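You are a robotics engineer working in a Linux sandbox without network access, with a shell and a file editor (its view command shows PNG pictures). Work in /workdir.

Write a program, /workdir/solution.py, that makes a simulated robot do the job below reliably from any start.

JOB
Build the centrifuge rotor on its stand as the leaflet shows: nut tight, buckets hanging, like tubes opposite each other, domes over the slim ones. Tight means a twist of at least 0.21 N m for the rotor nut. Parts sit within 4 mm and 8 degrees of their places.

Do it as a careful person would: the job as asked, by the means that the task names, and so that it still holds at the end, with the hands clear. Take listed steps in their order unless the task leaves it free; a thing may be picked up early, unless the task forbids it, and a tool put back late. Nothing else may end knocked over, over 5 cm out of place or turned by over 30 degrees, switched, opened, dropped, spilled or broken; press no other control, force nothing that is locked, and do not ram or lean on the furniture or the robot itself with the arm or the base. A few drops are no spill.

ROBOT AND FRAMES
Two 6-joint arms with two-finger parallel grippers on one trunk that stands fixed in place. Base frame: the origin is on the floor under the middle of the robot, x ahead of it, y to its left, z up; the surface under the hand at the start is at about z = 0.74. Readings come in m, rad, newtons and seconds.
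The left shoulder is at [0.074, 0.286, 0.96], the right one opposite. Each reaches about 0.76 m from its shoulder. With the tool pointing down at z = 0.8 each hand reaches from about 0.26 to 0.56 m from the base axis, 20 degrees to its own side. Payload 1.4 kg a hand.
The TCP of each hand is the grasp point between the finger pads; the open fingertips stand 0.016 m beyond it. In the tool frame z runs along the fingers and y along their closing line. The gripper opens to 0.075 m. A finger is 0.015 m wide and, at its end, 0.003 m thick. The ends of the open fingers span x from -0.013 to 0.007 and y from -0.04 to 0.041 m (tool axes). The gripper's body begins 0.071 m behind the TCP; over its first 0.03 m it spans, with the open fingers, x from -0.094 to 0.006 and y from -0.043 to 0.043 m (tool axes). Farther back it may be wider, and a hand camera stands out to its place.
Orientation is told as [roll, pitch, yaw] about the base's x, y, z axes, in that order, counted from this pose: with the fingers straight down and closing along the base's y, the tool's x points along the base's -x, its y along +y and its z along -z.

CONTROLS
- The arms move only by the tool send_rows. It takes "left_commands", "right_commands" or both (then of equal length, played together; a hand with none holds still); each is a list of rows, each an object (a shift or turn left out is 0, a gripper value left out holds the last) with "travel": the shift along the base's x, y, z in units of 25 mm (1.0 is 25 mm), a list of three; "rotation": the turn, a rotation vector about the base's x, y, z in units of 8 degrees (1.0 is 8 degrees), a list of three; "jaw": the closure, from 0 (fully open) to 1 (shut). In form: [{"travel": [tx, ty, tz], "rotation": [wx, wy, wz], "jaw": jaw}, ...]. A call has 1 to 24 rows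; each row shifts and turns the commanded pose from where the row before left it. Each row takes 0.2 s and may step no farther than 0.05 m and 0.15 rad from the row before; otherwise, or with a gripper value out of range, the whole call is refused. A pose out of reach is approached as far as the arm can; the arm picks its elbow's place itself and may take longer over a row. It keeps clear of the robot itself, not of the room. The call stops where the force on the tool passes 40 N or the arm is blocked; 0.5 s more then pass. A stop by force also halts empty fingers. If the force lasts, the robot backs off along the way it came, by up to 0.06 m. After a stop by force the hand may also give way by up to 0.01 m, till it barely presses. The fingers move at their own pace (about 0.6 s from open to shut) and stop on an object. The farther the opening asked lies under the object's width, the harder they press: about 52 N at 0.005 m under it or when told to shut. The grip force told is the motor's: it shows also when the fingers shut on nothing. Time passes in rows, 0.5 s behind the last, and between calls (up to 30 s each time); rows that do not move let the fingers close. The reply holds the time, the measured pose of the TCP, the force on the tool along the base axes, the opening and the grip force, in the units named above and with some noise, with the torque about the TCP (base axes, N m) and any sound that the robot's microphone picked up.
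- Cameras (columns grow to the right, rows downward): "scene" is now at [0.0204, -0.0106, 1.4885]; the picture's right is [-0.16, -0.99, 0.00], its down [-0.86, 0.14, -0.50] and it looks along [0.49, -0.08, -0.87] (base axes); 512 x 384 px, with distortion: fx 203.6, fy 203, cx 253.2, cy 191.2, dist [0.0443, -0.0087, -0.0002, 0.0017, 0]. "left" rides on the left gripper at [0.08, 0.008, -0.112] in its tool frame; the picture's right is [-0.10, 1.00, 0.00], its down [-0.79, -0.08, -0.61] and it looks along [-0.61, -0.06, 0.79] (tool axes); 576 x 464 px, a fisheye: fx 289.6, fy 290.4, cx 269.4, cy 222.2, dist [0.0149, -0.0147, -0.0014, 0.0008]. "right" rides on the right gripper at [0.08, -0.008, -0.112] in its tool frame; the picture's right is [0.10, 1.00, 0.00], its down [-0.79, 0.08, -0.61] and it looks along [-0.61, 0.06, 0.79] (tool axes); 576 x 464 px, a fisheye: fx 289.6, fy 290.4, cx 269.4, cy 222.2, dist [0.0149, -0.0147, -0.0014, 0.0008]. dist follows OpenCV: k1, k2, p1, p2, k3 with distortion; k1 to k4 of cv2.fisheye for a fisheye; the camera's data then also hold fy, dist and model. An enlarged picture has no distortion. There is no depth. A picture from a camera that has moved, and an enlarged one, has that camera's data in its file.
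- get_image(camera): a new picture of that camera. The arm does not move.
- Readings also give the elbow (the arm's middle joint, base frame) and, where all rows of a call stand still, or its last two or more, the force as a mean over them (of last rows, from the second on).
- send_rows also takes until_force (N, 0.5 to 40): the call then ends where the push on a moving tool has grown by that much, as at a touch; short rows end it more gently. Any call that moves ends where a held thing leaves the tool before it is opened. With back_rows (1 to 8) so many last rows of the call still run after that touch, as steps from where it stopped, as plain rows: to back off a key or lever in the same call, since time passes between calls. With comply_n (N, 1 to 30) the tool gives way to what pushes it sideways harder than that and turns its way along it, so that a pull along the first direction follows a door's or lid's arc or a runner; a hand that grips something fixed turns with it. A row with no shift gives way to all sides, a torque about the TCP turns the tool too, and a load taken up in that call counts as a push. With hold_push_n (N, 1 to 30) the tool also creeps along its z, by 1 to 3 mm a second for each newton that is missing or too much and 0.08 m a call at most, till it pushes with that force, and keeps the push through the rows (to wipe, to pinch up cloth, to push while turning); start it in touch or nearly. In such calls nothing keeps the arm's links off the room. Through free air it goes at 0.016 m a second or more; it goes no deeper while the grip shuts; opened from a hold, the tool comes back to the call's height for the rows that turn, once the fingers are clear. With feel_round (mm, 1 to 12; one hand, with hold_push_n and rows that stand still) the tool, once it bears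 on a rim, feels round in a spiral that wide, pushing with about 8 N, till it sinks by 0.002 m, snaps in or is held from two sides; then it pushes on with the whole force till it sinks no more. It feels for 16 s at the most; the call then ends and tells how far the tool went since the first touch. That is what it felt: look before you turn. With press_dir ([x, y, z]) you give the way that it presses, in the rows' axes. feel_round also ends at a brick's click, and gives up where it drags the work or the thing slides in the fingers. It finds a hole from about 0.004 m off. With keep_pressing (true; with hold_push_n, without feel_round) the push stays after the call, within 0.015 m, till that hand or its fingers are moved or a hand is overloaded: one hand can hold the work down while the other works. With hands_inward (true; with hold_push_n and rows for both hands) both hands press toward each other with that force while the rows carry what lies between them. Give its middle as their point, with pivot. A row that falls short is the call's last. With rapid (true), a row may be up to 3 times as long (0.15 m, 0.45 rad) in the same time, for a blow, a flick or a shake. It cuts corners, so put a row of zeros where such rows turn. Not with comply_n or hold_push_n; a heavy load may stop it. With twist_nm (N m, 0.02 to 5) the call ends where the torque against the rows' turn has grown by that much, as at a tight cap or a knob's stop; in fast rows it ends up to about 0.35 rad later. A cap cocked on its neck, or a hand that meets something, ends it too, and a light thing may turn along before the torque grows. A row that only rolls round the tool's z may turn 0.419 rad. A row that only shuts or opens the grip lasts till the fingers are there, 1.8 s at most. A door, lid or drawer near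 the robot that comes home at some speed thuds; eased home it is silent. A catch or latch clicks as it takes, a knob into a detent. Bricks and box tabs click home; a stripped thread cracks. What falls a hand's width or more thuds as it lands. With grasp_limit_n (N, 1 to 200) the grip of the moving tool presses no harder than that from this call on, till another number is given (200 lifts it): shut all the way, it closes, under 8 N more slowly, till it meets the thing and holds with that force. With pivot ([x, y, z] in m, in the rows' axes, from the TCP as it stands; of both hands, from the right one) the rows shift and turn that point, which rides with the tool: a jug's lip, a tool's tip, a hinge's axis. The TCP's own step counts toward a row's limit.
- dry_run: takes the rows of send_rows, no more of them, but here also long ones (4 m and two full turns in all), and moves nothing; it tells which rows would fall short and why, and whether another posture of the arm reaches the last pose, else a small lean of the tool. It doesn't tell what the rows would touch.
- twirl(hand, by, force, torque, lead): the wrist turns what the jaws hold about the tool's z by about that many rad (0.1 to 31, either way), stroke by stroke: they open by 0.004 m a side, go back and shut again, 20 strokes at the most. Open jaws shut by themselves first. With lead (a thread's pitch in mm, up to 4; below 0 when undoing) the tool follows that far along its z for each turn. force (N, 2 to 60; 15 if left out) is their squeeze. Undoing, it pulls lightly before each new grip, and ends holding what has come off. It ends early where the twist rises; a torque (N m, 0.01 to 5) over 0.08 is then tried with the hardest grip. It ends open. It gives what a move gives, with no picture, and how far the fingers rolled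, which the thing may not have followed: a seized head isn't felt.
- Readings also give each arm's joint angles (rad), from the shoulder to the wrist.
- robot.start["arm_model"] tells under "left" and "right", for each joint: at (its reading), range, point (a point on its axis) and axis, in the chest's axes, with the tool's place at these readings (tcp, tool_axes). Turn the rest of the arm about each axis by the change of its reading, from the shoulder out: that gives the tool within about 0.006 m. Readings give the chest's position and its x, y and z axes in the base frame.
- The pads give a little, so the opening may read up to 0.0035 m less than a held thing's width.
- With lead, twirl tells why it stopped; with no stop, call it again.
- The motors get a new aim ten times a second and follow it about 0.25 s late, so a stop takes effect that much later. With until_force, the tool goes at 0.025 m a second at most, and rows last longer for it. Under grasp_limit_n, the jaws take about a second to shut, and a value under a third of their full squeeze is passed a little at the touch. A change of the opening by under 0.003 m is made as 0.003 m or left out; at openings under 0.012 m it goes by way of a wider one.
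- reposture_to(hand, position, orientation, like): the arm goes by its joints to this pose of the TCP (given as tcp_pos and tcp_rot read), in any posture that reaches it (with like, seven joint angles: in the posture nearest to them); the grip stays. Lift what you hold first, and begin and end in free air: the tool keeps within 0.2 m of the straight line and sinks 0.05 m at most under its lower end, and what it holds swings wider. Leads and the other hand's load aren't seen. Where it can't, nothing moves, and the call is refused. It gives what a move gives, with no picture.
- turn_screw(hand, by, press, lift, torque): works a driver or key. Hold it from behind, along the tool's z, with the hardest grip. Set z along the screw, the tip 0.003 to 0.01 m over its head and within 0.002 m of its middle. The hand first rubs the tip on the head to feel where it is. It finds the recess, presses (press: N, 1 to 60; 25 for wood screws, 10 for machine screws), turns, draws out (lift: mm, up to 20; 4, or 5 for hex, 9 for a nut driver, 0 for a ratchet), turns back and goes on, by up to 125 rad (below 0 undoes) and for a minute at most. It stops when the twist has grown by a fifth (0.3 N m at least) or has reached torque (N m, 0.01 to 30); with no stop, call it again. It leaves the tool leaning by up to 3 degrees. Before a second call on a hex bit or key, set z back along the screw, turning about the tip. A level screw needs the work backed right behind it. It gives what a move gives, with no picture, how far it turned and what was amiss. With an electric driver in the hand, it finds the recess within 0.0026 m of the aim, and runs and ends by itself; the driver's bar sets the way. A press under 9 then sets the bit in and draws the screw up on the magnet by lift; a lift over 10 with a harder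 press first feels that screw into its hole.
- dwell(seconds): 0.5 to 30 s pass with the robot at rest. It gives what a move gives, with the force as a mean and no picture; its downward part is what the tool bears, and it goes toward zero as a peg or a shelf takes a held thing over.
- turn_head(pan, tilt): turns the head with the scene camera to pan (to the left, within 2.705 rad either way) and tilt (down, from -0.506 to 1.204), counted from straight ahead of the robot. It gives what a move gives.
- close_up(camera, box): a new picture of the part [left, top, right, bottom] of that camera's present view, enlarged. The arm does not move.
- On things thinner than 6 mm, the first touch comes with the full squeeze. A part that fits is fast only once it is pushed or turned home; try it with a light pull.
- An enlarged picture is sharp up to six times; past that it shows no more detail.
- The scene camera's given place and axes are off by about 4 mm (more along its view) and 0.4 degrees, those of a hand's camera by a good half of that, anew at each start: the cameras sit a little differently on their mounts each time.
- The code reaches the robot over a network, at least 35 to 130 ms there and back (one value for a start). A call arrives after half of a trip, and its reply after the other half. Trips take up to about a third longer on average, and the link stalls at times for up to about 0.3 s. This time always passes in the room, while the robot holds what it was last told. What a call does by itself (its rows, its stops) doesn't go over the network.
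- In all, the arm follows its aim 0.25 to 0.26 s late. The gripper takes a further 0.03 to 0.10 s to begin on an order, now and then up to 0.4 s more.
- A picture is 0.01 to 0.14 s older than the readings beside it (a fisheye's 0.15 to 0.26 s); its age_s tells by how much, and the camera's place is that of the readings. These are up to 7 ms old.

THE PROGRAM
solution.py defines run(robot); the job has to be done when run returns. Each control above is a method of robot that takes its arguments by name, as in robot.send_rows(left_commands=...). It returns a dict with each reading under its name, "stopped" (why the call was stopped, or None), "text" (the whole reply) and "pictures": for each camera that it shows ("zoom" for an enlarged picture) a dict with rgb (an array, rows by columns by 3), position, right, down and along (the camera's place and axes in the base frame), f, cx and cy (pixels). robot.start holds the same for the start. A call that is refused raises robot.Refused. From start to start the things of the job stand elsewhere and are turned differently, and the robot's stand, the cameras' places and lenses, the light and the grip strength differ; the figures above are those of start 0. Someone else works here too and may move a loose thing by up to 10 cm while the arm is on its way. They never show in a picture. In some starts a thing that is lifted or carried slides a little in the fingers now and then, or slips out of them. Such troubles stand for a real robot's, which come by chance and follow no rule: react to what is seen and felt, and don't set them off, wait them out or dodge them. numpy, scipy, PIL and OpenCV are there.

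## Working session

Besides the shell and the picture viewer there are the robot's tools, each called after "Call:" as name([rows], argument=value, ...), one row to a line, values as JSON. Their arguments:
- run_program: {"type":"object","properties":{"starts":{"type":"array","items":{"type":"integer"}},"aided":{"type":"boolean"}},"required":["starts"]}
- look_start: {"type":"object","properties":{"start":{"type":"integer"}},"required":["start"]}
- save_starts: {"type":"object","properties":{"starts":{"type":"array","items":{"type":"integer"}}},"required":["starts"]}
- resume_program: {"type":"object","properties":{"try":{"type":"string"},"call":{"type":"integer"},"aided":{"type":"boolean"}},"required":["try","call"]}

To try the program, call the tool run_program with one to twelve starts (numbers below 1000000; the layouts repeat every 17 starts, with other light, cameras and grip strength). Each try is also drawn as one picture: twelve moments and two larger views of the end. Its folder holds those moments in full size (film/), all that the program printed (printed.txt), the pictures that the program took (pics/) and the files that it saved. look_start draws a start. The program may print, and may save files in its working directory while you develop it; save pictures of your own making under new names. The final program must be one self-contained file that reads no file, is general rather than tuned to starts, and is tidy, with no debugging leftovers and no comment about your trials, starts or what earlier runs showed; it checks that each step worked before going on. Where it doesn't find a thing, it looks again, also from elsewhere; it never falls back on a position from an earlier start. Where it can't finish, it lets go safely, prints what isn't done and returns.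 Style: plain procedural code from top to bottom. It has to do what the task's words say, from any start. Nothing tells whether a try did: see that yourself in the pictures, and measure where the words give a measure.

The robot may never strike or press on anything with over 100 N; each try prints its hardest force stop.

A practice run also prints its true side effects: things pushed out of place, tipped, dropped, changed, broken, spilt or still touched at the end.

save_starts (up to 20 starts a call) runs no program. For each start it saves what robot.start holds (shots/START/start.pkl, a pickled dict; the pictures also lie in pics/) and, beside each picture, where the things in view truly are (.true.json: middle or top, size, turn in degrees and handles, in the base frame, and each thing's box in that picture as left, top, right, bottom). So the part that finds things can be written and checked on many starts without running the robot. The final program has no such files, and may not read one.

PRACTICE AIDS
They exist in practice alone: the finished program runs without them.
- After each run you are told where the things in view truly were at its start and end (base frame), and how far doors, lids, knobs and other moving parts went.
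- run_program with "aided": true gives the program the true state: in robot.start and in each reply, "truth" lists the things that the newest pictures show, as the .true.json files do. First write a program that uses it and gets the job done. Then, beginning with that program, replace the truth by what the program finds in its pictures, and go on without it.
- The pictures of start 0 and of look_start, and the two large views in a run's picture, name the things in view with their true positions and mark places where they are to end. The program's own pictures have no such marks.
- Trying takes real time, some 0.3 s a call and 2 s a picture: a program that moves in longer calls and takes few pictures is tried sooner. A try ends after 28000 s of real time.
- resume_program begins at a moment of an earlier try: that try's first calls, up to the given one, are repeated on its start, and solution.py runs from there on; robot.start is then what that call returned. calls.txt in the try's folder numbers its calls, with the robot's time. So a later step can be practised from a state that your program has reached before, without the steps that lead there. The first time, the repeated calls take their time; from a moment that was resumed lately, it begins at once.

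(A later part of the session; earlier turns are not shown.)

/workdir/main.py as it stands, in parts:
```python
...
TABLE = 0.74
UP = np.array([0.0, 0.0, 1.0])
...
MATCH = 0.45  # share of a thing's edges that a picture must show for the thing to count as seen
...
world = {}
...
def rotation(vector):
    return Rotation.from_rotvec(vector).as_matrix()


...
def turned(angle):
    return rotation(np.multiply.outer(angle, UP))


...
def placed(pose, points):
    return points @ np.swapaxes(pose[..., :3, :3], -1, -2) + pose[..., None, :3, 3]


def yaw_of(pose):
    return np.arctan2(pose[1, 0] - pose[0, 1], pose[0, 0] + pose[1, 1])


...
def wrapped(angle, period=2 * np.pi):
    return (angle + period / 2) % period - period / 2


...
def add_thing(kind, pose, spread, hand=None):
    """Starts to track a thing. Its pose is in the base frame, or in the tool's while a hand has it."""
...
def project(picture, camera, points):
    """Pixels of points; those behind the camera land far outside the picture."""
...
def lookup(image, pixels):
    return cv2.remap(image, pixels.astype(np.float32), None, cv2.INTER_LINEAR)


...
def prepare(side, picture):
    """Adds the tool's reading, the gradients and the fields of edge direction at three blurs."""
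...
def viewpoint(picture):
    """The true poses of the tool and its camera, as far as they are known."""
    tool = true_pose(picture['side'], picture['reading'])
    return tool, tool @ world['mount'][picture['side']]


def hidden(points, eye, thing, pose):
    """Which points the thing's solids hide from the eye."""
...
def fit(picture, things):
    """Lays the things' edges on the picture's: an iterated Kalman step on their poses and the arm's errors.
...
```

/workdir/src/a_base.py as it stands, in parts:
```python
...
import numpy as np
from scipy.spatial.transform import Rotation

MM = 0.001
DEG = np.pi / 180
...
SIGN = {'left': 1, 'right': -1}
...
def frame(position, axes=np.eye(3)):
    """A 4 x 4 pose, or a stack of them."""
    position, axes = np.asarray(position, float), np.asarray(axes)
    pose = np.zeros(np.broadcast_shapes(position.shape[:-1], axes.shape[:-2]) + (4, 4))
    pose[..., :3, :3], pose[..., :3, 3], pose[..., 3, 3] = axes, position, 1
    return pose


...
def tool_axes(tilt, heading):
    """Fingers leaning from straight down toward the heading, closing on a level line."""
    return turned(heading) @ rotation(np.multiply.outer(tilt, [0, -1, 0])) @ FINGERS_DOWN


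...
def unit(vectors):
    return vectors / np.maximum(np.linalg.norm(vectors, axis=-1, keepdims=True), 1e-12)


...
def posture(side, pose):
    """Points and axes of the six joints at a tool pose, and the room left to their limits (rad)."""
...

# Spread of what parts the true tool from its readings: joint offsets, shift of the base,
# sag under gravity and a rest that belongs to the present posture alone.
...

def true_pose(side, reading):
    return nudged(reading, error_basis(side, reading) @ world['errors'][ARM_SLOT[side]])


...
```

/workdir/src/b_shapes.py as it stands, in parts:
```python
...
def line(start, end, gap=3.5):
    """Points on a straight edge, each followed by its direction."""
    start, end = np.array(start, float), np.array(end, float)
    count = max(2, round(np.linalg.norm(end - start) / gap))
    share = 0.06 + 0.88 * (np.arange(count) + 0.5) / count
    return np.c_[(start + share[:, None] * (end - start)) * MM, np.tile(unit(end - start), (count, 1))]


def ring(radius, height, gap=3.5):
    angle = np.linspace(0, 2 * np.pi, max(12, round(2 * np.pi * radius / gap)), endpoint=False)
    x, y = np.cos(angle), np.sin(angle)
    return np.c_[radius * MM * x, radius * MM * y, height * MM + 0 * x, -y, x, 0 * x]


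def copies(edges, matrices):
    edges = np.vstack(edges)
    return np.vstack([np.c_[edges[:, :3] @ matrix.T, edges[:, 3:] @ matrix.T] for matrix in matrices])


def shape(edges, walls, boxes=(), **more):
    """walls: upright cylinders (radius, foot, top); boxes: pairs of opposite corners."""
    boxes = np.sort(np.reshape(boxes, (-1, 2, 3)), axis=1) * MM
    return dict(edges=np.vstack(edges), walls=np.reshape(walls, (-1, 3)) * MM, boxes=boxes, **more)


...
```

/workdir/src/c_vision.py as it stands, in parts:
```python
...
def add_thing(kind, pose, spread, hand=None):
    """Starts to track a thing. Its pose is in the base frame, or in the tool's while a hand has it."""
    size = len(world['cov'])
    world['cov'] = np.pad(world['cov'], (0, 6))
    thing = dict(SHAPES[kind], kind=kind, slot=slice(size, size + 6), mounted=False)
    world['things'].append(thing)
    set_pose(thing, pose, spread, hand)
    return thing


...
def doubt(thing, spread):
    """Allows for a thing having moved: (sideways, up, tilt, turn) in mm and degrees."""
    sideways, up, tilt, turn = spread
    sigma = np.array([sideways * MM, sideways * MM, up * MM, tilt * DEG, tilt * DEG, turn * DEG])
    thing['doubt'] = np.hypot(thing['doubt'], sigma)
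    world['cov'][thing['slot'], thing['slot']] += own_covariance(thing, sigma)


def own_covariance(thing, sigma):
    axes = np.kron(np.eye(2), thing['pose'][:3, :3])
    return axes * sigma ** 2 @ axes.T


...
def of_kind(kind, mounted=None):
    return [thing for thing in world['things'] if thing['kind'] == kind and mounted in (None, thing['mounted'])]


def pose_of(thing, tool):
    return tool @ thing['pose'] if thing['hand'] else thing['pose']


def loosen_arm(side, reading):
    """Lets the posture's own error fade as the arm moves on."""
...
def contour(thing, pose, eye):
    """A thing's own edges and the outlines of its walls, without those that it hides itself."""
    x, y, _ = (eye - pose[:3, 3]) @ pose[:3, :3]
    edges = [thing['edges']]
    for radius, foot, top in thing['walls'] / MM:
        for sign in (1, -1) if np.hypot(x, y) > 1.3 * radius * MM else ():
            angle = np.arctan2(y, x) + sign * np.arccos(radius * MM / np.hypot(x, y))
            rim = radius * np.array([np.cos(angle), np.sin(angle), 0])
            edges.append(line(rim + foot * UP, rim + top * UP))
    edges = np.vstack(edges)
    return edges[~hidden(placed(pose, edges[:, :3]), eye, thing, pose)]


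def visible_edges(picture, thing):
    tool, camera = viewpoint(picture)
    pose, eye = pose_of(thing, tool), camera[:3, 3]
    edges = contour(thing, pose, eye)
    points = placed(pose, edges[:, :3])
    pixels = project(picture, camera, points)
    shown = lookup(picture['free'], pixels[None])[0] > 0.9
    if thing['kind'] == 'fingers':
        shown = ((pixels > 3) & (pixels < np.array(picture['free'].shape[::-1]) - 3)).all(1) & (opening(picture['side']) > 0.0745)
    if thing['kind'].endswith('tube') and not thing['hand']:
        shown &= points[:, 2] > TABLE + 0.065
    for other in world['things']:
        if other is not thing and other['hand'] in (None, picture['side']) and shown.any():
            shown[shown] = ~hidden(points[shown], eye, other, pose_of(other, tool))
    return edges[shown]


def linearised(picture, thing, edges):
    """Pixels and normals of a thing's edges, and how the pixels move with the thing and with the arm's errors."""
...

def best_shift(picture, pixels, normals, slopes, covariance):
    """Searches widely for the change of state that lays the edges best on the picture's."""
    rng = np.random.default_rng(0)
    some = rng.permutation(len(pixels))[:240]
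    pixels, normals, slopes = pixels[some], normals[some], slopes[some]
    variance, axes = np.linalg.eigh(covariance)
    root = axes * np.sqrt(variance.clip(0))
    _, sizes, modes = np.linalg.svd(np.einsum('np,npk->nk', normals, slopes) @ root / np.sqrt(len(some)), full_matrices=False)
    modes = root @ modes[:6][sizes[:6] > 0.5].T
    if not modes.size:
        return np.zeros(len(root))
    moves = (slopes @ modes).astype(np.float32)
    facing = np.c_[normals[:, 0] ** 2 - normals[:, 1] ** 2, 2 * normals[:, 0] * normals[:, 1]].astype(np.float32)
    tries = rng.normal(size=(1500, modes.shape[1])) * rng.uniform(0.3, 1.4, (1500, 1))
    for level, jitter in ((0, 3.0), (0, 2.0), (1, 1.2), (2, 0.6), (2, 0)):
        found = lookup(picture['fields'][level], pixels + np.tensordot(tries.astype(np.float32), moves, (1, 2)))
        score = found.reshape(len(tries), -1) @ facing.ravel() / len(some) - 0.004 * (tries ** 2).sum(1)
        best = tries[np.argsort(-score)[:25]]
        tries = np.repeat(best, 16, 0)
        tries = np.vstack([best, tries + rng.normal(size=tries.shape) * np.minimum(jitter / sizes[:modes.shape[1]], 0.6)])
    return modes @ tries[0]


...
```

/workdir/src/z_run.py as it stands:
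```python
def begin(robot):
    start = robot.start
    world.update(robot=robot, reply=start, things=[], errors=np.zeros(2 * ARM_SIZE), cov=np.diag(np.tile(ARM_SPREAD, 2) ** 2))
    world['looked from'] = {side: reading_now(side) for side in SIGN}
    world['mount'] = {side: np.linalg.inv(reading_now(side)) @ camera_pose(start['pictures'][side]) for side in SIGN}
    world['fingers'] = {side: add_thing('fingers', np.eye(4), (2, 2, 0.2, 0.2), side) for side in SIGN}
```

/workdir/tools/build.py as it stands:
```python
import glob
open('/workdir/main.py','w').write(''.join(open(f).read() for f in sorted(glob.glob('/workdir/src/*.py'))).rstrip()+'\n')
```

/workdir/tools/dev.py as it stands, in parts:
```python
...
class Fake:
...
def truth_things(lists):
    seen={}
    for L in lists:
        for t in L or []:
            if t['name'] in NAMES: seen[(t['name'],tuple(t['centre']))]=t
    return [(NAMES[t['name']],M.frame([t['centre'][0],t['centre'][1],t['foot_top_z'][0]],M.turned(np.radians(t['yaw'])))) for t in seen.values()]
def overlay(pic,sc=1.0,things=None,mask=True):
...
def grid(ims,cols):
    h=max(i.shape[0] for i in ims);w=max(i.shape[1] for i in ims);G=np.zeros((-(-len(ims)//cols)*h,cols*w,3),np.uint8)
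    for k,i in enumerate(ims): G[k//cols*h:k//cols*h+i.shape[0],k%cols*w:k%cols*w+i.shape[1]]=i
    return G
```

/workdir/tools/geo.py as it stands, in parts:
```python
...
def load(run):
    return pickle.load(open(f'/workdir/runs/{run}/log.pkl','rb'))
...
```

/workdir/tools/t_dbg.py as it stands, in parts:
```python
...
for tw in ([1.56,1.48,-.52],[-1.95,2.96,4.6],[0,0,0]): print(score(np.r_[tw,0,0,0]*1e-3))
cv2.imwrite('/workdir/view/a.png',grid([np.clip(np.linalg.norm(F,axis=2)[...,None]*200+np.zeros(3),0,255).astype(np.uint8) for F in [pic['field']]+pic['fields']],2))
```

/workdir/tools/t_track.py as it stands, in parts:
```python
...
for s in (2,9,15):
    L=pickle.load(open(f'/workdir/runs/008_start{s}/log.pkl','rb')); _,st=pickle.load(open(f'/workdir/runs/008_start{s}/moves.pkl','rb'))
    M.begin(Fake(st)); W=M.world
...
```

```bash
cd /workdir && python - <<'E'
s=open('src/a_base.py').read()
a=s.index("# Spread of what parts"); b=s.index("def true_pose")
s=s[:a]+'''# Spread of what parts the true tool from its readings: joint offsets, sag under gravity, shift and
# turn of the arm's base, of the tool, and a rest that belongs to the present posture alone.
ARM_SPREAD = np.r_[np.array([1, 1, 1, 3, 1.5, 2]) * DEG, [0.025] * 3,
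                   np.repeat([20 * MM, 0.4 * DEG, 3 * MM, 0.5 * DEG, 1.0 * MM, 0.15 * DEG], 3)]
ARM_SIZE = len(ARM_SPREAD)
ARM_SLOT = {'left': slice(0, ARM_SIZE), 'right': slice(ARM_SIZE, 2 * ARM_SIZE)}


def error_basis(side, reading):
    """How each of an arm's error terms moves the tool at this reading (6 x ARM_SIZE)."""
    points, axes, _ = posture(side, reading)
    turns = np.array([np.r_[np.cross(axis, reading[:3, 3] - point), axis]
                      for point, axis in zip(points + points[:1] * 3, axes + list(np.eye(3)))]).T
    sag = -turns[:, 1:4] * turns[2, 1:4]
    return np.hstack([turns[:, :6], sag, np.eye(6, 3), turns[:, 6:], np.kron(np.eye(2), reading[:3, :3]), np.eye(6)])


def arm_covariance(side):
    """Before any picture: the error terms may be large, but together they shift the tool by little."""
    cov = np.diag(ARM_SPREAD ** 2)
    shift = error_basis(side, frame([0.38, 0.2 * SIGN[side], 0.92], tool_axes(0.3, 0)))[:3]
    return cov - cov @ shift.T @ np.linalg.solve(shift @ cov @ shift.T + (7 * MM) ** 2 * np.eye(3), shift @ cov)


'''+s[b:]
s=s.replace("from scipy.spatial","from scipy.linalg import block_diag\nfrom scipy.spatial")
open('src/a_base.py','w').write(s)
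s=open('src/z_run.py').read()
s=s.replace("cov=np.diag(np.tile(ARM_SPREAD, 2) ** 2))","cov=block_diag(*map(arm_covariance, SIGN)))")
open('src/z_run.py','w').write(s)
E
python tools/build.py; cd tools; cat > t_col.py <<'E'
from dev import *
import json
S={}
def truth(s):
    return truth_things([json.load(open(f'/workdir/shots/{s}/pics/000_{c}.true.json'))['things'] for c in('scene','left','right')])
pts={'stand':[(0,v,20) for v in(-50,-40,-30,30,40,50)],'yoke':[(u,v,18) for u in(-25,0,25) for v in (-25,25)],'nut':[(0,v,18) for v in(-11,-8,8,11)],
 'bucket':[(0,v,z) for v in(-18,-10,10,18) for z in (20,35,50)],'hole':[(u,v,88) for u in(-12,0,12) for v in(-12,0,12)],'yellow adapter':[(0,v,z) for v in(-15,0,15) for z in (15,35,55)],'dome':[(0,v,z) for v in(-18,0,18) for z in (25,40,55)],
 'slim tube':[(0,v,z) for v in(-6,0,6) for z in (114,118)],'wide tube':[(0,v,z) for v in(-10,0,10) for z in (114,118)],'table':[(0,v,20) for v in(-33,33)]}
pts['blue adapter']=pts['yellow adapter']
for s in range(17):
    d=pickle.load(open(f'/workdir/shots/{s}/start.pkl','rb')); M.begin(Fake(d)); W=M.world
    for k,T in truth(s): t=M.add_thing(k,T,(0.4,0.2,0.05,0.5)); t['doubt']*=0
    for h in M.SIGN:
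        pic=M.prepare(h,d['pictures'][h]); M.fit(pic,[W['fingers'][h]]); pic=M.prepare(h,d['pictures'][h]); M.fit(pic,W['things']); tool,cam=M.viewpoint(pic)
        G=np.stack(np.meshgrid(np.arange(.3,.6,.01),np.arange(-.5,.45,.01),[.74]),-1)[:,:,0]; u=M.project(pic,cam,G); c=M.lookup(pic['smooth'],u)[M.lookup(pic['free'],u)>.9]
        white=np.median(c[c.sum(1)>np.median(c.sum(1))],0); T=np.log((pic['smooth']+8)/(white+8))
        F=np.dstack([T.mean(2),T[...,0]-T[...,1],T[...,2]-T[...,1]])
        print(s,h,white,' '.join(t['kind'][:2]+'%d'%(t['match']*10) for t in W['things'] if t['match'] is not None and t['hand'] in(None,h)))
        for t in W['things']:
            if t['hand'] or not t['match'] or t['match']<.5: continue
            for k in [t['kind']]+(['hole','table'] if t['kind']=='bucket' else []):
                e=M.unit((cam[:3,3]-t['pose'][:3,3])*[1,1,0]); P=t['pose'][:3,3]+np.array(pts[k])*1e-3@np.array([e,np.cross(M.UP,e),M.UP]); u=M.project(pic,cam,P)[None]
                ok=M.lookup(pic['free'],u)[0]>.9
                for o in W['things']:
                    if o is not t and not o['hand']: ok&=~M.hidden(P,cam[:3,3],o,o['pose'])
                S.setdefault(k,[]).extend(M.lookup(F,u)[0][ok])
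for k,v in S.items(): print(k,len(v),*[np.percentile(np.array(v)[:,j],[3,15,50,85,97]) for j in range(3)])
E
python t_col.py
```

```text
0 left [157.81 143.6  119.3 ] fi9 st7 yo7 bu5 bl9 ye8 do7 bl10 wi7 bu7 ye8 sl7 do7
0 right [159.32 146.62 122.4 ] fi9 st7 yo4 bu3 bl8 wi8 bu4 ye8 do7 bu7 bl8 ye9 do6
1 left [175.84 165.37 141.8 ] fi9 st9 yo6 bu2 bl7 ye8 do7 bu7 wi7 bu8 ye8 sl7 do7
1 right [158.47 147.15 124.45] fi8 st9 yo5 bu6 bl9 bu6 do6 bu7 bl9 bu6 ye9 do6
2 left [179.01 164.18 140.1 ] fi9 st8 yo7 bu7 ye8 sl4 do7 bl9 wi7 bu6 ye9 sl5 do7
2 right [183.63 172.98 150.71] fi9 st8 yo5 bu6 bl8 bu6 do7 bu6 bl8 bu7 ye9 do6
3 left [142.7  143.05 129.11] fi9 st8 yo6 bu7 bl8 wi4 ye8 sl5 do7 bl8 wi7 bu7 ye9 sl5 do7
3 right [141.66 138.21 121.85] fi9 st6 yo5 bu8 bl8 bu6 do7 bu6 bl8 bu6 ye8 do7
4 left [154.15 145.98 125.45] fi9 st9 yo6 bl9 wi8 ye8 sl7 do7 bu8 wi7 bu7 ye9 sl6 do8
4 right [140.11 126.51 106.62] fi8 st8 yo5 bu6 bl8 bu7 ye9 do5 bu6 bl7 bu6 ye8 do5
5 left [164.87 166.71 151.5 ] fi9 st9 yo6 bu7 bl8 ye8 sl3 do7 bl6 wi7 bu5 ye9 sl6 do7
5 right [149.73 143.12 123.66] fi8 st9 yo5 bu6 bl9 bu7 ye9 do6 bu7 bl7 bu5 ye9 do7
6 left [142.62 132.67 110.69] fi9 st7 yo7 bu10 bl9 bu7
6 right [128.41 117.37  95.83] fi8 st6 yo5 bu5 bl6 bu5 do7 bu5 bl8 bu5 do7
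7 left [198.65 189.01 161.03] fi9 st8 yo7 bu7 bl8 ye8 do7 bl5 wi2 bu7 ye9 sl6 do7
7 right [179.88 171.69 144.58] fi9 st9 yo6 bu6 bl9 bu8 ye9 do8 bu7 bl8 bu6 ye9 do6
8 left [131.33 131.69 117.52] fi8 st7 yo6 bu6 bl10 wi6 bu7 bu7
8 right [153.38 147.23 130.53] fi9 st7 yo6 bu7 bl9 bu7 ye7 do5 bu6 bl8 bu5 ye9 do6
9 left [144.2  140.22 127.1 ] fi8 st9 yo7 bu7 bl8 wi7 ye8 sl7 do6 bu6 wi7 bu8 ye8 sl5 do7
9 right [136.84 132.93 121.05] fi9 st6 yo6 bu7 bl8 bu5 ye8 do6 bu5 bl9 bu6 do7
10 left [150.82 145.49 123.7 ] fi9 st6 yo6 bl9 wi6 bu8 bu9 ye8
10 right [141.13 138.33 121.51] fi8 st5 yo5 bu5 bl8 bu6 ye8 do8 bu5 bl8 bu6 do7
11 left [162.34 154.58 137.82] fi8 st8 yo6 bu1 bl8 ye8 sl7 do6 wi7 bu8 sl6 do7
11 right [156.86 153.21 135.82] fi8 st7 yo5 bu6 bl9 bu7 ye9 do6 bu6 bl9 bu7 ye9 do7
12 left [161.93 158.41 142.62] fi8 st7 yo6 bu5 bl8 ye9 sl5 do6 bl8 wi8 bu6 ye9 sl6 do8
12 right [140.08 127.4  109.55] fi9 st5 yo6 bu5 bl8 bu6 ye6 do7 bu6 bl8 bu6 ye8 do7
13 left [140.93 128.26 107.33] fi9 st6 yo6 bu6 bu8
13 right [144.29 131.29 112.7 ] fi8 st6 yo5 bu6 bl8 wi7 bu6 ye9 sl6 do7 bu6 bl7 wi7 bu6 ye8 do6
14 left [146.24 132.95 114.41] fi9 st9 yo7 bu7 bl8 wi7 ye8 sl5 do7 bu6 wi6 bu7 ye7 sl5 do7
14 right [151.74 141.4  122.95] fi8 st6 yo5 bu6 bl8 wi8 bu6 ye9 do6 bu7 bl8 bu6 ye9 do5
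15 left [157.67 150.41 134.54] fi9 st9 yo6 bl8 wi1 ye8 sl6 do7 bu7 bl7 wi7 bu8 ye9 sl6 do6
15 right [143.97 137.7  123.52] fi8 st9 yo5 bu8 bl8 bu8 ye9 do6 bu6 bl9 bu5 ye9 do7
16 left [128.96 124.47 113.95] fi8 st9 yo6 bu7 bl7 wi7 ye8 sl7 do6 bu6 bl10 wi7 bu7 ye9 sl5 do7
16 right [164.27 156.14 141.08] fi9 st6 yo6 bu6 bl7 bu5 do7 bu6 bl8 bu6 ye8 do7
stand 126 [-0.93 -0.73 -0.46 -0.32 -0.25] [-0.52 -0.51 -0.49 -0.43 -0.39] [0.17 0.18 0.2  0.21 0.22]
yoke 179 [-0.97 -0.74 -0.59 -0.45 -0.35] [-0.07 -0.06 -0.05 -0.03 -0.02] [0.08 0.11 0.14 0.16 0.17]
bucket 837 [-0.6  -0.43 -0.28 -0.18 -0.11] [-0.03 -0.02 -0.01 -0.    0.  ] [-0.01 -0.    0.01  0.02  0.04]
hole 609 [-1.39 -1.08 -0.77 -0.55 -0.39] [-0.07 -0.06 -0.04 -0.02 -0.01] [0.05 0.07 0.09 0.12 0.15]
table 147 [-0.77 -0.61 -0.07  0.06  0.15] [-0.02 -0.01 -0.    0.    0.01] [-0.03 -0.02 -0.    0.01  0.02]
blue adapter 462 [-1.36 -1.19 -1.   -0.85 -0.68] [-0.54 -0.47 -0.36 -0.24 -0.16] [0.32 0.41 0.5  0.57 0.61]
yellow adapter 344 [-1.22 -1.04 -0.83 -0.66 -0.52] [0.12 0.15 0.16 0.17 0.19] [-1.3  -1.19 -1.01 -0.79 -0.59]
dome 520 [-0.65 -0.58 -0.49 -0.39 -0.32] [-0.2  -0.18 -0.17 -0.15 -0.13] [0.09 0.11 0.13 0.14 0.15]
wide tube 114 [-0.86 -0.82 -0.74 -0.67 -0.59] [-0.62 -0.55 -0.48 -0.41 -0.34] [0.5  0.55 0.6  0.63 0.65]
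slim tube 124 [-0.77 -0.65 -0.5  -0.41 -0.36] [0.09 0.11 0.13 0.14 0.15] [-1.04 -0.99 -0.8  -0.58 -0.48]
```

```bash
cd /workdir && python - <<'E'
s=open('src/b_shapes.py').read()
a=s.index("def shape(edges"); 
s=s[:a]+'''def patch(toward, sideways, heights):
    """Points (toward the camera, sideways, up) where a part is tried for its colour."""
    return np.array([[x, y, z] for x in toward for y in sideways for z in heights]) * MM


def shape(radius, height, edges, walls, boxes=(), keys=(), period=0, marks=(), clear=None):
    """walls: upright cylinders (radius, foot, top). boxes: pairs of opposite corners.

    keys are the edges that tell the part's turn, which repeats with the period.
    marks pair a colour with points that have it; the clear points do not have the first of these colours.
    """
    return dict(radius=radius * MM, height=height * MM, edges=np.vstack(edges), walls=np.reshape(walls, (-1, 3)) * MM,
                boxes=np.sort(np.reshape(boxes, (-1, 2, 3)), axis=1) * MM, keys=np.reshape(keys, (-1, 6)),
                period=period, marks=marks, clear=clear)


QUARTERS = [turned(k * np.pi / 2) for k in range(4)]
EIGHTHS = QUARTERS + [quarter @ np.diag([1, -1, 1]) for quarter in QUARTERS]


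def stand_shape():
    square = [line([8, 8, 85], [8, 8, 110], 2), line([8, -8, 110], [8, 8, 110], 2),
              line([8, -8, 85], [8, 8, 85], 2), line([6, -6, 113], [6, 6, 113], 2)]
    return shape(60, 129, [ring(60, 0.3, 6), ring(60, 20, 6), ring(18, 20), ring(18, 85)],
                 [(60, 0, 20), (18, 20, 85), (4, 113, 128.5)], [[-8, -8, 85], [8, 8, 110], [-6, -6, 110], [6, 6, 113]],
                 copies(square, QUARTERS), np.pi / 2,
                 [('teal', np.r_[patch([-12, 12], [-52, -40, 40, 52], [20]), patch([35, 50], [-20, 0, 20], [20])])],
                 np.r_[patch([0], [-70, 70], [10]), patch([70], [0], [0])])


def yoke_shape():
    arm = []
    for y in (28.2, 36.7):
        arm += [line([36.7, y, 18], [65.5, y, 18], 6), line([36.7, y, 0], [92, y, 0], 6),
                line([69.5, y, 8], [80.5, y, 8], 5), line([69.5, y, 8], [69.5, y, 14]), line([80.5, y, 8], [80.5, y, 14]),
                line([84.5, y, 18], [92, y, 18]), line([92, y, 0], [92, y, 18], 6)]
    arm += [line([x, 28.2, z], [x, 36.7, z]) for x, z in ((92, 18), (92, 0), (84.5, 18), (65.5, 18))]
    arm += [line([36.7, 0, z], [36.7, 28.2, z], 6) for z in (0, 18)] + [line([8.3, 0, 30], [8.3, 8.3, 30])]
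    blocks = np.array([[36.7, 28.2, 0], [66, 36.7, 18], [66, 28.2, 0], [69.5, 36.7, 14], [69.5, 28.2, 0], [80.5, 36.7, 8],
                       [80.5, 28.2, 0], [84, 36.7, 14], [84, 28.2, 0], [92, 36.7, 18]])
    boxes = np.vstack([[[-36.7, -36.7, 0], [36.7, 36.7, 18]]] + [blocks @ matrix.T for matrix in EIGHTHS])
    return shape(99, 30, [ring(21, 30)], [(21, 18, 30)], boxes, copies(arm, EIGHTHS), np.pi / 2,
                 [('slate', np.r_[ring(34, 18, 12), ring(18, 30, 9)][:, :3])], ring(115, 0, 40)[:, :3])


def bucket_shape():
    pins = copies([ring(4, 38.5, 2), ring(8, 27, 3)], [rotation([turn, 0, 0]) for turn in (-np.pi / 2, np.pi / 2)])
    pins[:, 2] += 68 * MM
    return shape(25, 88, [ring(25, 88), ring(23, 88), ring(24.5, 0.3)], [(25, 1, 88)], [[-3, -38, 65], [3, 38, 71]], pins, np.pi,
                 [('shade', ring(16, 88, 8)[:, :3]), ('grey', patch([22], [-14, 0, 14], [10, 30, 50]))], ring(30, 88, 14)[:, :3])


def adapter_shape(bore, colour):
    marks = np.r_[patch([15], [-15, 0, 15], [6, 30, 55, 80]), ring(19, 95, 15)[:, :3]]
    return shape(21.4, 95, [ring(21.4, 95), ring(bore, 95), ring(20.3, 0.5)], [(21.4, 3, 95)],
                 marks=[(colour, marks)], clear=np.r_[patch([0], [-28, 28], [15, 80]), patch([30], [0], [0]), patch([-30], [0], [95])])


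def tube_shape(cap, body, colour):
    return shape(cap, 118, [ring(cap, 118, 2.5), ring(cap, 107, 2.5)], [(cap, 107, 118), (body, 20, 107)],
                 marks=[(colour, np.r_[ring(0.6 * cap, 118), ring(0.6 * cap, 111)][:, :3])],
                 clear=np.r_[patch([0], [-cap - 6, cap + 6], [113]), patch([body], [0], [85, 95]), patch([-cap - 8], [0], [120])])


def nut_shape():
    return shape(15.5, 18.5, [ring(15.5, 18.5, 2), ring(15.5, 4.5, 2), ring(4.2, 18.5, 2)], [(15.5, 4.5, 18.5)],
                 marks=[('red', ring(11, 17)[:, :3])], clear=ring(25, 11, 12)[:, :3])


def dome_shape():
    return shape(28.5, 60, [ring(28.5, 0.3), ring(28.5, 8), ring(25.5, 55.5), ring(22, 60)], [(28.5, 0, 8), (25.5, 8, 56)],
                 marks=[('smoke', np.r_[ring(18, 58, 9)[:, :3], patch([18], [-14, 0, 14], [20, 35])])],
                 clear=np.r_[patch([0], [-33, 33], [20, 50]), patch([36], [0], [0]), patch([-34], [0], [58])])


# A finger from the tip back: tool z, tool x of the edge away from the camera, thickness.
FINGER = np.array([[16, -4.5, 2.5], [0, -17, 4.9], [-10, -23, 6.8], [-20, -30, 10], [-30, -36, 14.5],
                   [-40, -43, 18.6], [-50, -53, 23.5]])


def fingers_shape():
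    """The outline of the wide-open fingers as their own camera sees it, in the tool frame."""
    inner = [[x, 37.5, z] for z, x, _ in FINGER[:6]]
    outer = [[6, 37.5 + thickness, z] for z, _, thickness in FINGER[:6]]
    edges = [line(a, b, 2) for path in (inner, outer) for a, b in zip(path, path[1:])]
    return shape(0, 0, [copies(edges, EIGHTHS[::4])], [])


SHAPES = {'fingers': fingers_shape(), 'stand': stand_shape(), 'yoke': yoke_shape(), 'nut': nut_shape(),
          'bucket': bucket_shape(), 'dome': dome_shape(),
          'yellow adapter': adapter_shape(10.4, 'yellow'), 'blue adapter': adapter_shape(16.5, 'blue'),
          'slim tube': tube_shape(10.8, 8, 'yellow'), 'wide tube': tube_shape(17.3, 14, 'blue')}
COUNTS = {'stand': 1, 'blue adapter': 2, 'yellow adapter': 2, 'yoke': 1, 'dome': 2, 'nut': 1, 'bucket': 4,
          'wide tube': 2, 'slim tube': 2}

# Least and most (brightness, red over green, blue over green), as logarithms against the table's own colour.
COLOURS = {'teal': ((-2, -0.7, 0.08), (0.3, -0.29, 0.29)), 'blue': ((-2.5, -1, 0.26), (0.2, -0.12, 1)),
           'yellow': ((-2, 0.03, -2.5), (0.4, 0.27, -0.38)), 'red': ((-2, 0.45, -0.22), (0.3, 2.5, 0.3)),
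           'slate': ((-1.6, -0.11, 0.055), (-0.15, 0.01, 0.24)), 'smoke': ((-1.2, -0.28, 0.05), (0.1, -0.1, 0.22)),
           'shade': ((-2.5, -0.11, 0.035), (-0.3, 0.03, 0.22)), 'grey': ((-0.9, -0.06, -0.04), (-0.03, 0.03, 0.05))}


'''
open('src/b_shapes.py','w').write(s)
s=open('src/c_vision.py').read()
s=s.replace("slot=slice(size, size + 6), mounted=False)","slot=slice(size, size + 6), mounted=False, keyed=False)")
s=s.replace("    edges = [thing['edges']]\n","    edges = [thing['edges'], thing['keys']] if thing['keyed'] else [thing['edges']]\n")
s+='''def find_turn(picture, thing, slack=2):
    """Tries every turn of a thing that has keys, with a little slack (pixels), and takes the one that fits best."""
    pose, scores = thing['pose'], []
    bare = dict(thing, edges=thing['keys'], keyed=False, walls=thing['walls'])
    shifts = np.stack(np.meshgrid(*[np.arange(-slack, slack + 1)] * 2), -1).reshape(-1, 1, 2)
    angles = np.arange(0, thing['period'], 2 * DEG)
    for angle in angles:
        bare['pose'] = pose @ frame([0, 0, 0], turned(angle))
        edges = visible_edges(picture, bare)
        edges = edges[(edges[:, None, :3] == thing['keys'][:, :3]).all(2).any(1)]
        if len(edges) < 8:
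            scores.append(0)
            continue
        pixels, normals, _, _ = linearised(picture, bare, edges)
        scores.append((lookup(picture['fields'][2], pixels + shifts) * facing(normals)).sum((1, 2)).max() / np.sqrt(len(edges)))
    thing.update(pose=pose @ frame([0, 0, 0], turned(angles[np.argmax(scores)])), keyed=True)
    doubt(thing, (0, 0, 0, 3))
    return np.array(scores)


def colour_masks(picture):
    """For each colour, where the picture has it outside the things that are known."""
    tool, camera = viewpoint(picture)
    table = np.stack(np.meshgrid(np.arange(0.3, 0.6, 0.01), np.arange(-0.5, 0.45, 0.01), [TABLE]), -1)[:, :, 0]
    pixels = project(picture, camera, table)
    shades = lookup(picture['smooth'], pixels)[lookup(picture['free'], pixels) > 0.9]
    if len(shades) < 50:
        shades = picture['smooth'][picture['free'] > 0]
    white = np.median(shades[shades.sum(1) >= np.median(shades.sum(1))], axis=0)
    tint = np.log((picture['smooth'] + 8) / (white + 8)) @ np.float32([[1 / 3, 1, 0], [1 / 3, -1, -1], [1 / 3, 0, 1]])
    return {name: cv2.inRange(tint, *limits) / np.float32(255) * picture['free'] for name, limits in COLOURS.items()}


def unexplained(picture):
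    tool, camera = viewpoint(picture)
    left = picture['free'].copy()
    for thing in world['things']:
        if thing['match'] is not None and thing['match'] >= MATCH and thing['hand'] in (None, picture['side']):
            for radius, foot, top in thing['walls'] / MM:
                rims = np.r_[ring(radius, foot), ring(radius, top)][:, :3]
                pixels = project(picture, camera, placed(pose_of(thing, tool), rims))
                cv2.fillConvexPoly(left, cv2.convexHull(np.clip(pixels, -9000, 9000).round().astype(np.int32)), 0)
    return left


def likely_places(picture, masks, kind):
    """Places on the table where the colours speak for a thing of this kind, the best first."""
    part, camera = SHAPES[kind], viewpoint(picture)[1]
    foot = TABLE + (4 * MM if kind.endswith('tube') else 0)
    places = np.stack(np.meshgrid(np.arange(0.2, 0.78, 0.005), np.arange(-0.64, 0.55, 0.005), [foot]), -1).reshape(-1, 3)
    pixels = project(picture, camera, places + part['marks'][0][1].mean(0)[2] * UP)
    left = unexplained(picture)
    near = lookup(cv2.blur(masks[part['marks'][0][0]] * left, (25, 25)), pixels[None])[0] > 0.05
    near &= np.linalg.norm(places - camera[:3, 3], axis=1) < 0.62
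    for other in world['things']:
        if not other['hand'] and not other['mounted']:
            near &= np.linalg.norm(places[:, :2] - other['pose'][:2, 3], axis=1) > min(part['radius'], 0.04) + min(other['radius'], 0.04)
    places = places[near]
    if not len(places):
        return []
    poses = frame(places, turned(np.arctan2(*(camera[:3, 3] - places).T[1::-1])))
    shares = [lookup(masks[colour] * left, project(picture, camera, placed(poses, points))).mean(1)
              for colour, points in part['marks'] + [(part['marks'][0][0], part['clear'])]]
    score = (2 * shares[0] + shares[-2]) / 3 - 0.6 * shares[-1]
    best = []
    while len(best) < 6 and score.max() > 0.5:
        best.append(places[score.argmax()])
        score[np.linalg.norm(places - best[-1], axis=1) < 0.03] = 0
    return best


def discover(picture):
    """Looks for the things that are still missing, by colour, and keeps those whose edges fit."""
    masks = colour_masks(picture)
    for kind, count in COUNTS.items():
        for place in likely_places(picture, masks, kind) if len(of_kind(kind)) < count else []:
            if len(of_kind(kind)) == count:
                break
            before = dict(world, things=list(world['things'])), [(thing, thing['pose']) for thing in world['things']]
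            thing = add_thing(kind, frame(place), (5, 0.5, 1.5, 0) if kind.endswith('tube') else (5, 0.2, 0.1, 0))
            world['cov'][thing['slot'], thing['slot']] += own_covariance(thing, np.array([0.05, 0.05, 0, 0, 0, 0]))
            if kind == 'yoke':
                find_turn(picture, thing, slack=6)
            fit(picture, [thing])
            if (thing['match'] or 0) < MATCH + 0.05:
                world.update(before[0])
                for other, pose in before[1]:
                    other['pose'] = pose


'''
s=s.replace("    facing = np.c_[normals[:, 0] ** 2 - normals[:, 1] ** 2, 2 * normals[:, 0] * normals[:, 1]].astype(np.float32)\n","")
s=s.replace("@ facing.ravel()","@ facing(normals).ravel()")
s=s.replace("def best_shift(","""def facing(normals):
    \"\"\"Edge directions in the form of the picture's fields.\"\"\"
    return np.c_[normals[:, 0] ** 2 - normals[:, 1] ** 2, 2 * normals[:, 0] * normals[:, 1]].astype(np.float32)


def best_shift(""")
s=s.replace("        if other is not thing and other['hand'] in","        if other['slot'] != thing['slot'] and other['hand'] in")
open('src/c_vision.py','w').write(s)
E
python tools/build.py; cd tools; cat > t_det.py <<'E'
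from dev import *
import json
def truth(s):
    return truth_things([json.load(open(f'/workdir/shots/{s}/pics/000_{c}.true.json'))['things'] for c in('scene','left','right')])
def report(TT):
    out=[]
    for t in M.world['things'][2:]:
        c=[T for k,T in TT if k==t['kind']]
        if not c: out.append(t['kind'][:2]+'?'); continue
        T=min(c,key=lambda T:np.linalg.norm(T[:3,3]-t['pose'][:3,3])); d=np.linalg.norm(T[:3,3]-t['pose'][:3,3])*1e3
        out.append(t['kind'][:2]+'%d'%d+('!!' if d>40 else '')+('/%.0f'%np.degrees(M.wrapped(M.yaw_of(t['pose'])-M.yaw_of(T),t['period'])) if t['keyed'] else ''))
    return ' '.join(out)
def see(h,p):
    W=M.world; pic=M.prepare(h,p); M.loosen_arm(h,pic['reading'])
    if W['fingers'][h]['doubt'].any(): M.fit(pic,[W['fingers'][h]]); pic=M.prepare(h,p)
    M.fit(pic,W['things']); M.discover(pic); return pic
ims=[]
for s in range(17):
    d=pickle.load(open(f'/workdir/shots/{s}/start.pkl','rb')); M.begin(Fake(d)); t0=time.time()
    for h in M.SIGN: ims.append(overlay(see(h,d['pictures'][h]))[:300])
    print(s,'%.1f'%(time.time()-t0),len(M.world['things'])-2,report(truth(s)))
cv2.imwrite('/workdir/view/a.png',grid(ims[:15],3))
for s in (2,9,15):
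    L=pickle.load(open(f'/workdir/runs/008_start{s}/log.pkl','rb')); _,st=pickle.load(open(f'/workdir/runs/008_start{s}/moves.pkl','rb'))
    M.begin(Fake(st)); W=M.world; TT=truth_things([e[3] for e in L])
    for tag,r,pics,_ in L:
        if tag!='survey': continue
        h=list(pics)[0]; W['reply']=r; t0=time.time(); pic=see(h,pics[h])
        print(s,h,'%.1f'%(time.time()-t0),len(W['things'])-2,report(TT))
E
python t_det.py
```

```text
0 1.5 10 st5 ye6 ye8 yo3/1 do5 do3 nu? wi12 bl8 bl5
1 1.4 10 ye10 ye10 yo10/2 do4 do9 st2 bl15 bl7 nu? bu9
2 1.5 11 st3 ye4 ye5 yo3/-1 do0 do3 nu? bu7 bl4 bl5 bu6
3 1.6 10 st2 bl3 bl3 ye6 ye3 yo3/-0 do3 do1 nu? wi186!!
4 1.8 12 bl13 bl13 ye35 ye33 yo9/0 do21 do20 wi52!! st12 nu? bu479!! wi243!!
5 3.7 14 st3 bl4 bl4 ye4 ye6 yo1/0 do3 do2 nu? bu8 sl3 bu4 bu5 wi164!!
6 1.4 8 st11 yo8/0 bu9 bl12 bl12 do8 do8 nu?
7 1.7 14 st3 bl5 bl5 ye2 ye7 yo5/1 do5 do3 bu10 nu? bu8 bu10 bu8 wi136!!
8 1.3 9 yo3/-1 bu6 bl1 bl4 ye2 ye2 do3 do3 nu?
9 1.7 12 bl6 bl6 ye8 ye8 yo1/1 do5 do4 bu1 bu462!! wi11 nu? wi240!!
10 1.4 6 yo6/-1 bu6 bl5 bl7 ye7 do3
11 5.2 12 st1 bl5 bl5 ye5 do2 do2 wi9 ye5 yo2/1 nu? bu7 wi245!!
12 1.7 12 st4 bl3 bl3 ye5 ye5 yo2/0 do5 do6 nu? bu6 wi171!! wi207!!
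13 1.6 12 yo4/-0 bu7 bu7 st5 bl9 bl5 ye7 ye7 do4 do3 nu? bu9
14 1.9 15 bl7 bl7 ye12 yo3/-0 do7 do9 nu? bu3 wi13 sl195!! st5 ye7 bu6 bu6 wi202!!
15 4.7 12 st4 bl3 bl3 ye5 ye5 yo6/-1 do4 do2 nu? bu10 wi123!! wi118!!
16 2.5 10 bl6 ye6 ye8 yo2/1 do4 do4 bu1 wi9 bl8 nu?
2 left 0.9 6 st16 yo3/-3 bu15 bu11 bu13 bu15
2 left 0.2 8 st6 yo3/-1 bu8 bu6 bu7 bu9 wi137!! wi136!!
2 left 0.5 13 st5 yo2/-1 bu7 bu4 bu6 bu7 wi139!! wi138!! ye13 do4 do8 nu6 sl231!!
2 right 0.5 17 st4 yo1/-0 bu5 bu3 bu4 bu5 wi141!! wi140!! ye13 do3 do5 nu5 sl231!! bl7 bl8 ye6 sl9
2 right 0.3 17 st4 yo2/-0 bu6 bu4 bu5 bu6 wi140!! wi140!! ye13 do3 do6 nu6 sl231!! bl7 bl8 ye7 sl9
2 right 0.3 17 st4 yo2/-0 bu6 bu4 bu5 bu6 wi141!! wi140!! ye13 do3 do5 nu5 sl231!! bl7 bl7 ye6 sl8
9 left 1.1 9 st13 yo7/1 do13 do11 bu8 bu13 bu12 bu12 wi203!!
9 left 0.2 9 st9 yo7/0 do9 do7 bu8 bu12 bu11 bu11 wi207!!
9 left 0.5 10 st8 yo5/1 do8 do6 bu5 bu9 bu8 bu8 wi208!! bl13
9 right 0.5 16 st6 yo3/1 do6 do4 bu5 bu8 bu7 bu7 wi210!! bl7 bl10 ye9 ye9 nu? wi10 sl10
9 right 0.3 17 st6 yo4/1 do6 do5 bu5 bu8 bu7 bu7 wi210!! bl7 bl9 ye9 ye9 nu? wi10 sl10 sl11
9 right 0.3 17 st6 yo4/0 do6 do5 bu6 bu8 bu7 bu7 wi210!! bl7 bl9 ye9 ye9 nu? wi10 sl10 sl12
15 left 0.9 7 st9 bl9 bl9 yo5/-1 bu10 bu9 bu12
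15 left 0.2 8 st7 bl6 bl6 yo5/-1 bu11 bu8 bu10 bu9
15 left 0.4 10 st7 bl5 bl5 yo4/-1 bu10 bu8 bu9 bu8 do6 do6
15 right 0.4 16 st6 bl5 bl5 yo6/-1 bu10 bu8 bu8 bu8 do6 do6 ye7 ye8 nu6 wi9 wi134!! sl9
15 right 0.2 17 st6 bl5 bl5 yo5/-1 bu9 bu7 bu7 bu7 do6 do6 ye7 ye8 nu6 wi9 wi133!! sl9 sl8
15 right 0.2 17 st6 bl5 bl5 yo5/-1 bu10 bu8 bu8 bu8 do6 do6 ye7 ye8 nu7 wi10 wi132!! sl9 sl9
```

```bash
cd /workdir && python - <<'E'
s=open('src/b_shapes.py').read()
s=s.replace("marks=[(colour, np.r_[ring(0.6 * cap, 118), ring(0.6 * cap, 111)][:, :3])],","marks=[(colour, np.r_[ring(0.6 * cap, 118), ring(0.6 * cap, 111)][:, :3]),\n                        ('orange', patch([22], [-25, -12, 0, 12, 25], [30, 50]))],")
s=s.replace("'slate': (","'orange': ((-2, 0.3, -1.2), (0.2, 0.95, -0.24)),\n           'slate': (")
open('src/b_shapes.py','w').write(s)
s=open('src/c_vision.py').read()
a=s.index("    poses = frame(places, turned(np.arctan2("); b=s.index("    best = []\n    while len(best) < 6")
s=s[:a]+"    score = colour_score(picture, masks, left, part, places)\n"+s[b:]
s=s.replace("def likely_places(",'''def colour_score(picture, masks, left, part, places):
    """How well the colours agree with the part standing at each of the places: 1 at best."""
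    camera = viewpoint(picture)[1]
    poses = frame(places, turned(np.arctan2(*(camera[:3, 3] - places).T[1::-1])))
    shares = [lookup(masks[colour] * left, project(picture, camera, placed(poses, points))).mean(1)
              for colour, points in part['marks'] + [(part['marks'][0][0], part['clear'])]]
    return np.minimum(shares[0], 2 * shares[-2]) - 0.8 * shares[-1]


def likely_places(''')
s=s.replace("def likely_places(picture, masks, kind):","def likely_places(picture, masks, left, kind):").replace("    left = unexplained(picture)\n    near = lookup","    near = lookup")
s=s.replace("near &= np.linalg.norm(places - camera[:3, 3], axis=1) < 0.62","near &= np.linalg.norm(places - camera[:3, 3], axis=1) < 0.55")
s=s.replace("""        for place in likely_places(picture, masks, kind) if len(of_kind(kind)) < count else []:
""","""        left = unexplained(picture)
        for place in likely_places(picture, masks, left, kind) if len(of_kind(kind)) < count else []:
""")
s=s.replace("""            if (thing['match'] or 0) < MATCH + 0.05:
""","""            thing['cs'] = colour_score(picture, masks, left, thing, thing['pose'][None, :3, 3])[0]
            thing['m0'] = thing['match']
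            if (thing['match'] or 0) < MATCH + 0.05 or thing['cs'] < 0.55:
""")
open('src/c_vision.py','w').write(s)
s=open('tools/t_det.py').read()
s=s.replace("('!!' if d>40 else '')","('!!' if d>40 else '')+'(%d,%d)'%(t['cs']*10,t['m0']*10)").replace("out.append(t['kind'][:2]+'?')","out.append(t['kind'][:2]+'?(%d,%d)'%(t['cs']*10,t['m0']*10))")
open('tools/t_det.py','w').write(s)
E
python tools/build.py; cd tools; python t_det.py | sed -n '1,17p;23p;29p;35p'
```

```text
0 1.2 9 st5(10,9) ye5(7,8) yo3(10,7)/0 do4(10,7) do3(8,7) nu?(8,8) bl6(9,8) bl5(8,8) ye6(9,8)
1 1.0 7 yo9(9,6)/2 do2(10,7) do5(9,7) st1(8,9) bl11(9,9) bl5(8,9) nu?(10,9)
2 1.2 10 st4(5,8) ye21(7,5) yo5(10,6)/-1 do4(9,7) do2(10,7) nu?(9,9) bu9(9,8) bl6(9,8) bl6(8,8) ye6(9,9)
3 1.2 9 st2(5,9) bl2(8,8) ye2(8,9) ye2(8,9) yo4(10,6)/-0 do1(8,7) do1(10,7) bl4(9,8) nu?(9,8)
4 1.1 8 bl13(9,8) bl13(9,8) yo8(9,6)/1 do21(10,6) do21(10,6) ye16(7,8) ye16(7,8) nu?(10,9)
5 2.8 9 st3(5,9) bl5(8,8) ye5(8,9) ye5(8,9) yo1(6,6)/-0 do4(9,7) do3(9,7) bl7(9,7) nu?(10,9)
6 1.3 7 yo8(10,7)/0 bu10(9,8) bl12(9,8) bl12(8,6) do8(10,7) do8(9,7) nu?(6,7)
7 1.2 9 st2(5,9) bl4(9,8) ye2(9,9) yo5(10,7)/1 do5(10,7) do2(8,7) bl9(6,8) ye6(9,9) nu?(10,9)
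8 1.1 9 yo3(10,6)/-1 bu6(9,8) bl1(8,9) bl4(6,8) ye2(9,9) ye2(9,9) do3(8,7) do3(8,6) nu?(10,9)
9 1.1 7 bl6(9,8) bl6(9,8) yo1(9,7)/1 do5(8,7) do4(10,6) bu0(6,9) nu?(10,8)
10 0.9 4 yo5(9,6)/-1 bl3(9,8) ye4(6,9) do2(10,7)
11 5.6 8 st1(5,9) bl4(8,8) bl4(8,8) do2(8,7) do1(8,6) ye4(6,9) ye4(6,9) nu?(10,9)
12 1.1 7 st6(7,9) bl4(9,9) bl4(9,9) yo3(10,6)/0 do7(10,8) do8(8,7) nu?(10,8)
13 1.0 8 yo2(10,6)/-1 st3(7,7) bl7(9,7) bl2(6,9) ye4(8,8) do1(8,7) do1(8,6) nu?(10,8)
14 1.2 12 bl6(8,8) bl6(8,8) yo2(9,7)/-0 do5(10,7) do7(8,7) nu?(9,9) bu2(10,9) st5(8,7) ye7(6,9) ye8(6,9) bu6(7,7) wi10(10,8)
15 2.3 7 bl3(9,8) yo4(8,6)/-1 do2(8,7) do2(8,6) bl3(6,8) ye4(5,9) nu?(10,9)
16 1.8 7 bl6(6,7) ye6(8,9) yo2(7,6)/1 do4(10,6) do5(9,7) bl8(9,9) nu?(10,8)
2 right 0.2 17 yo2(10,7)/-0 bu4(10,9) bu7(10,9) bu5(8,9) st4(5,8) bu6(9,8) do3(10,8) do3(10,8) bl6(9,7) bl7(9,7) ye6(8,9) ye7(9,9) nu5(10,8) sl7(10,7) wi8(10,8) wi8(10,8) sl8(10,7)
9 right 0.3 17 yo3(10,7)/0 bu5(10,8) bu6(9,9) st5(10,9) bu7(10,9) bu7(6,8) do5(8,6) do6(8,7) bl8(9,7) bl6(8,8) ye7(9,9) ye8(8,9) nu?(10,8) wi9(10,8) wi12(10,8) sl11(10,8) sl9(10,7)
15 right 0.2 17 yo5(10,6)/-0 bu8(9,8) st6(10,8) bu10(9,9) bu8(8,7) bu8(7,8) bl5(9,8) bl5(9,8) ye9(9,9) ye8(9,9) do6(8,6) do4(8,6) nu7(10,9) wi9(10,8) sl10(10,7) wi11(10,8) sl10(10,7)
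```

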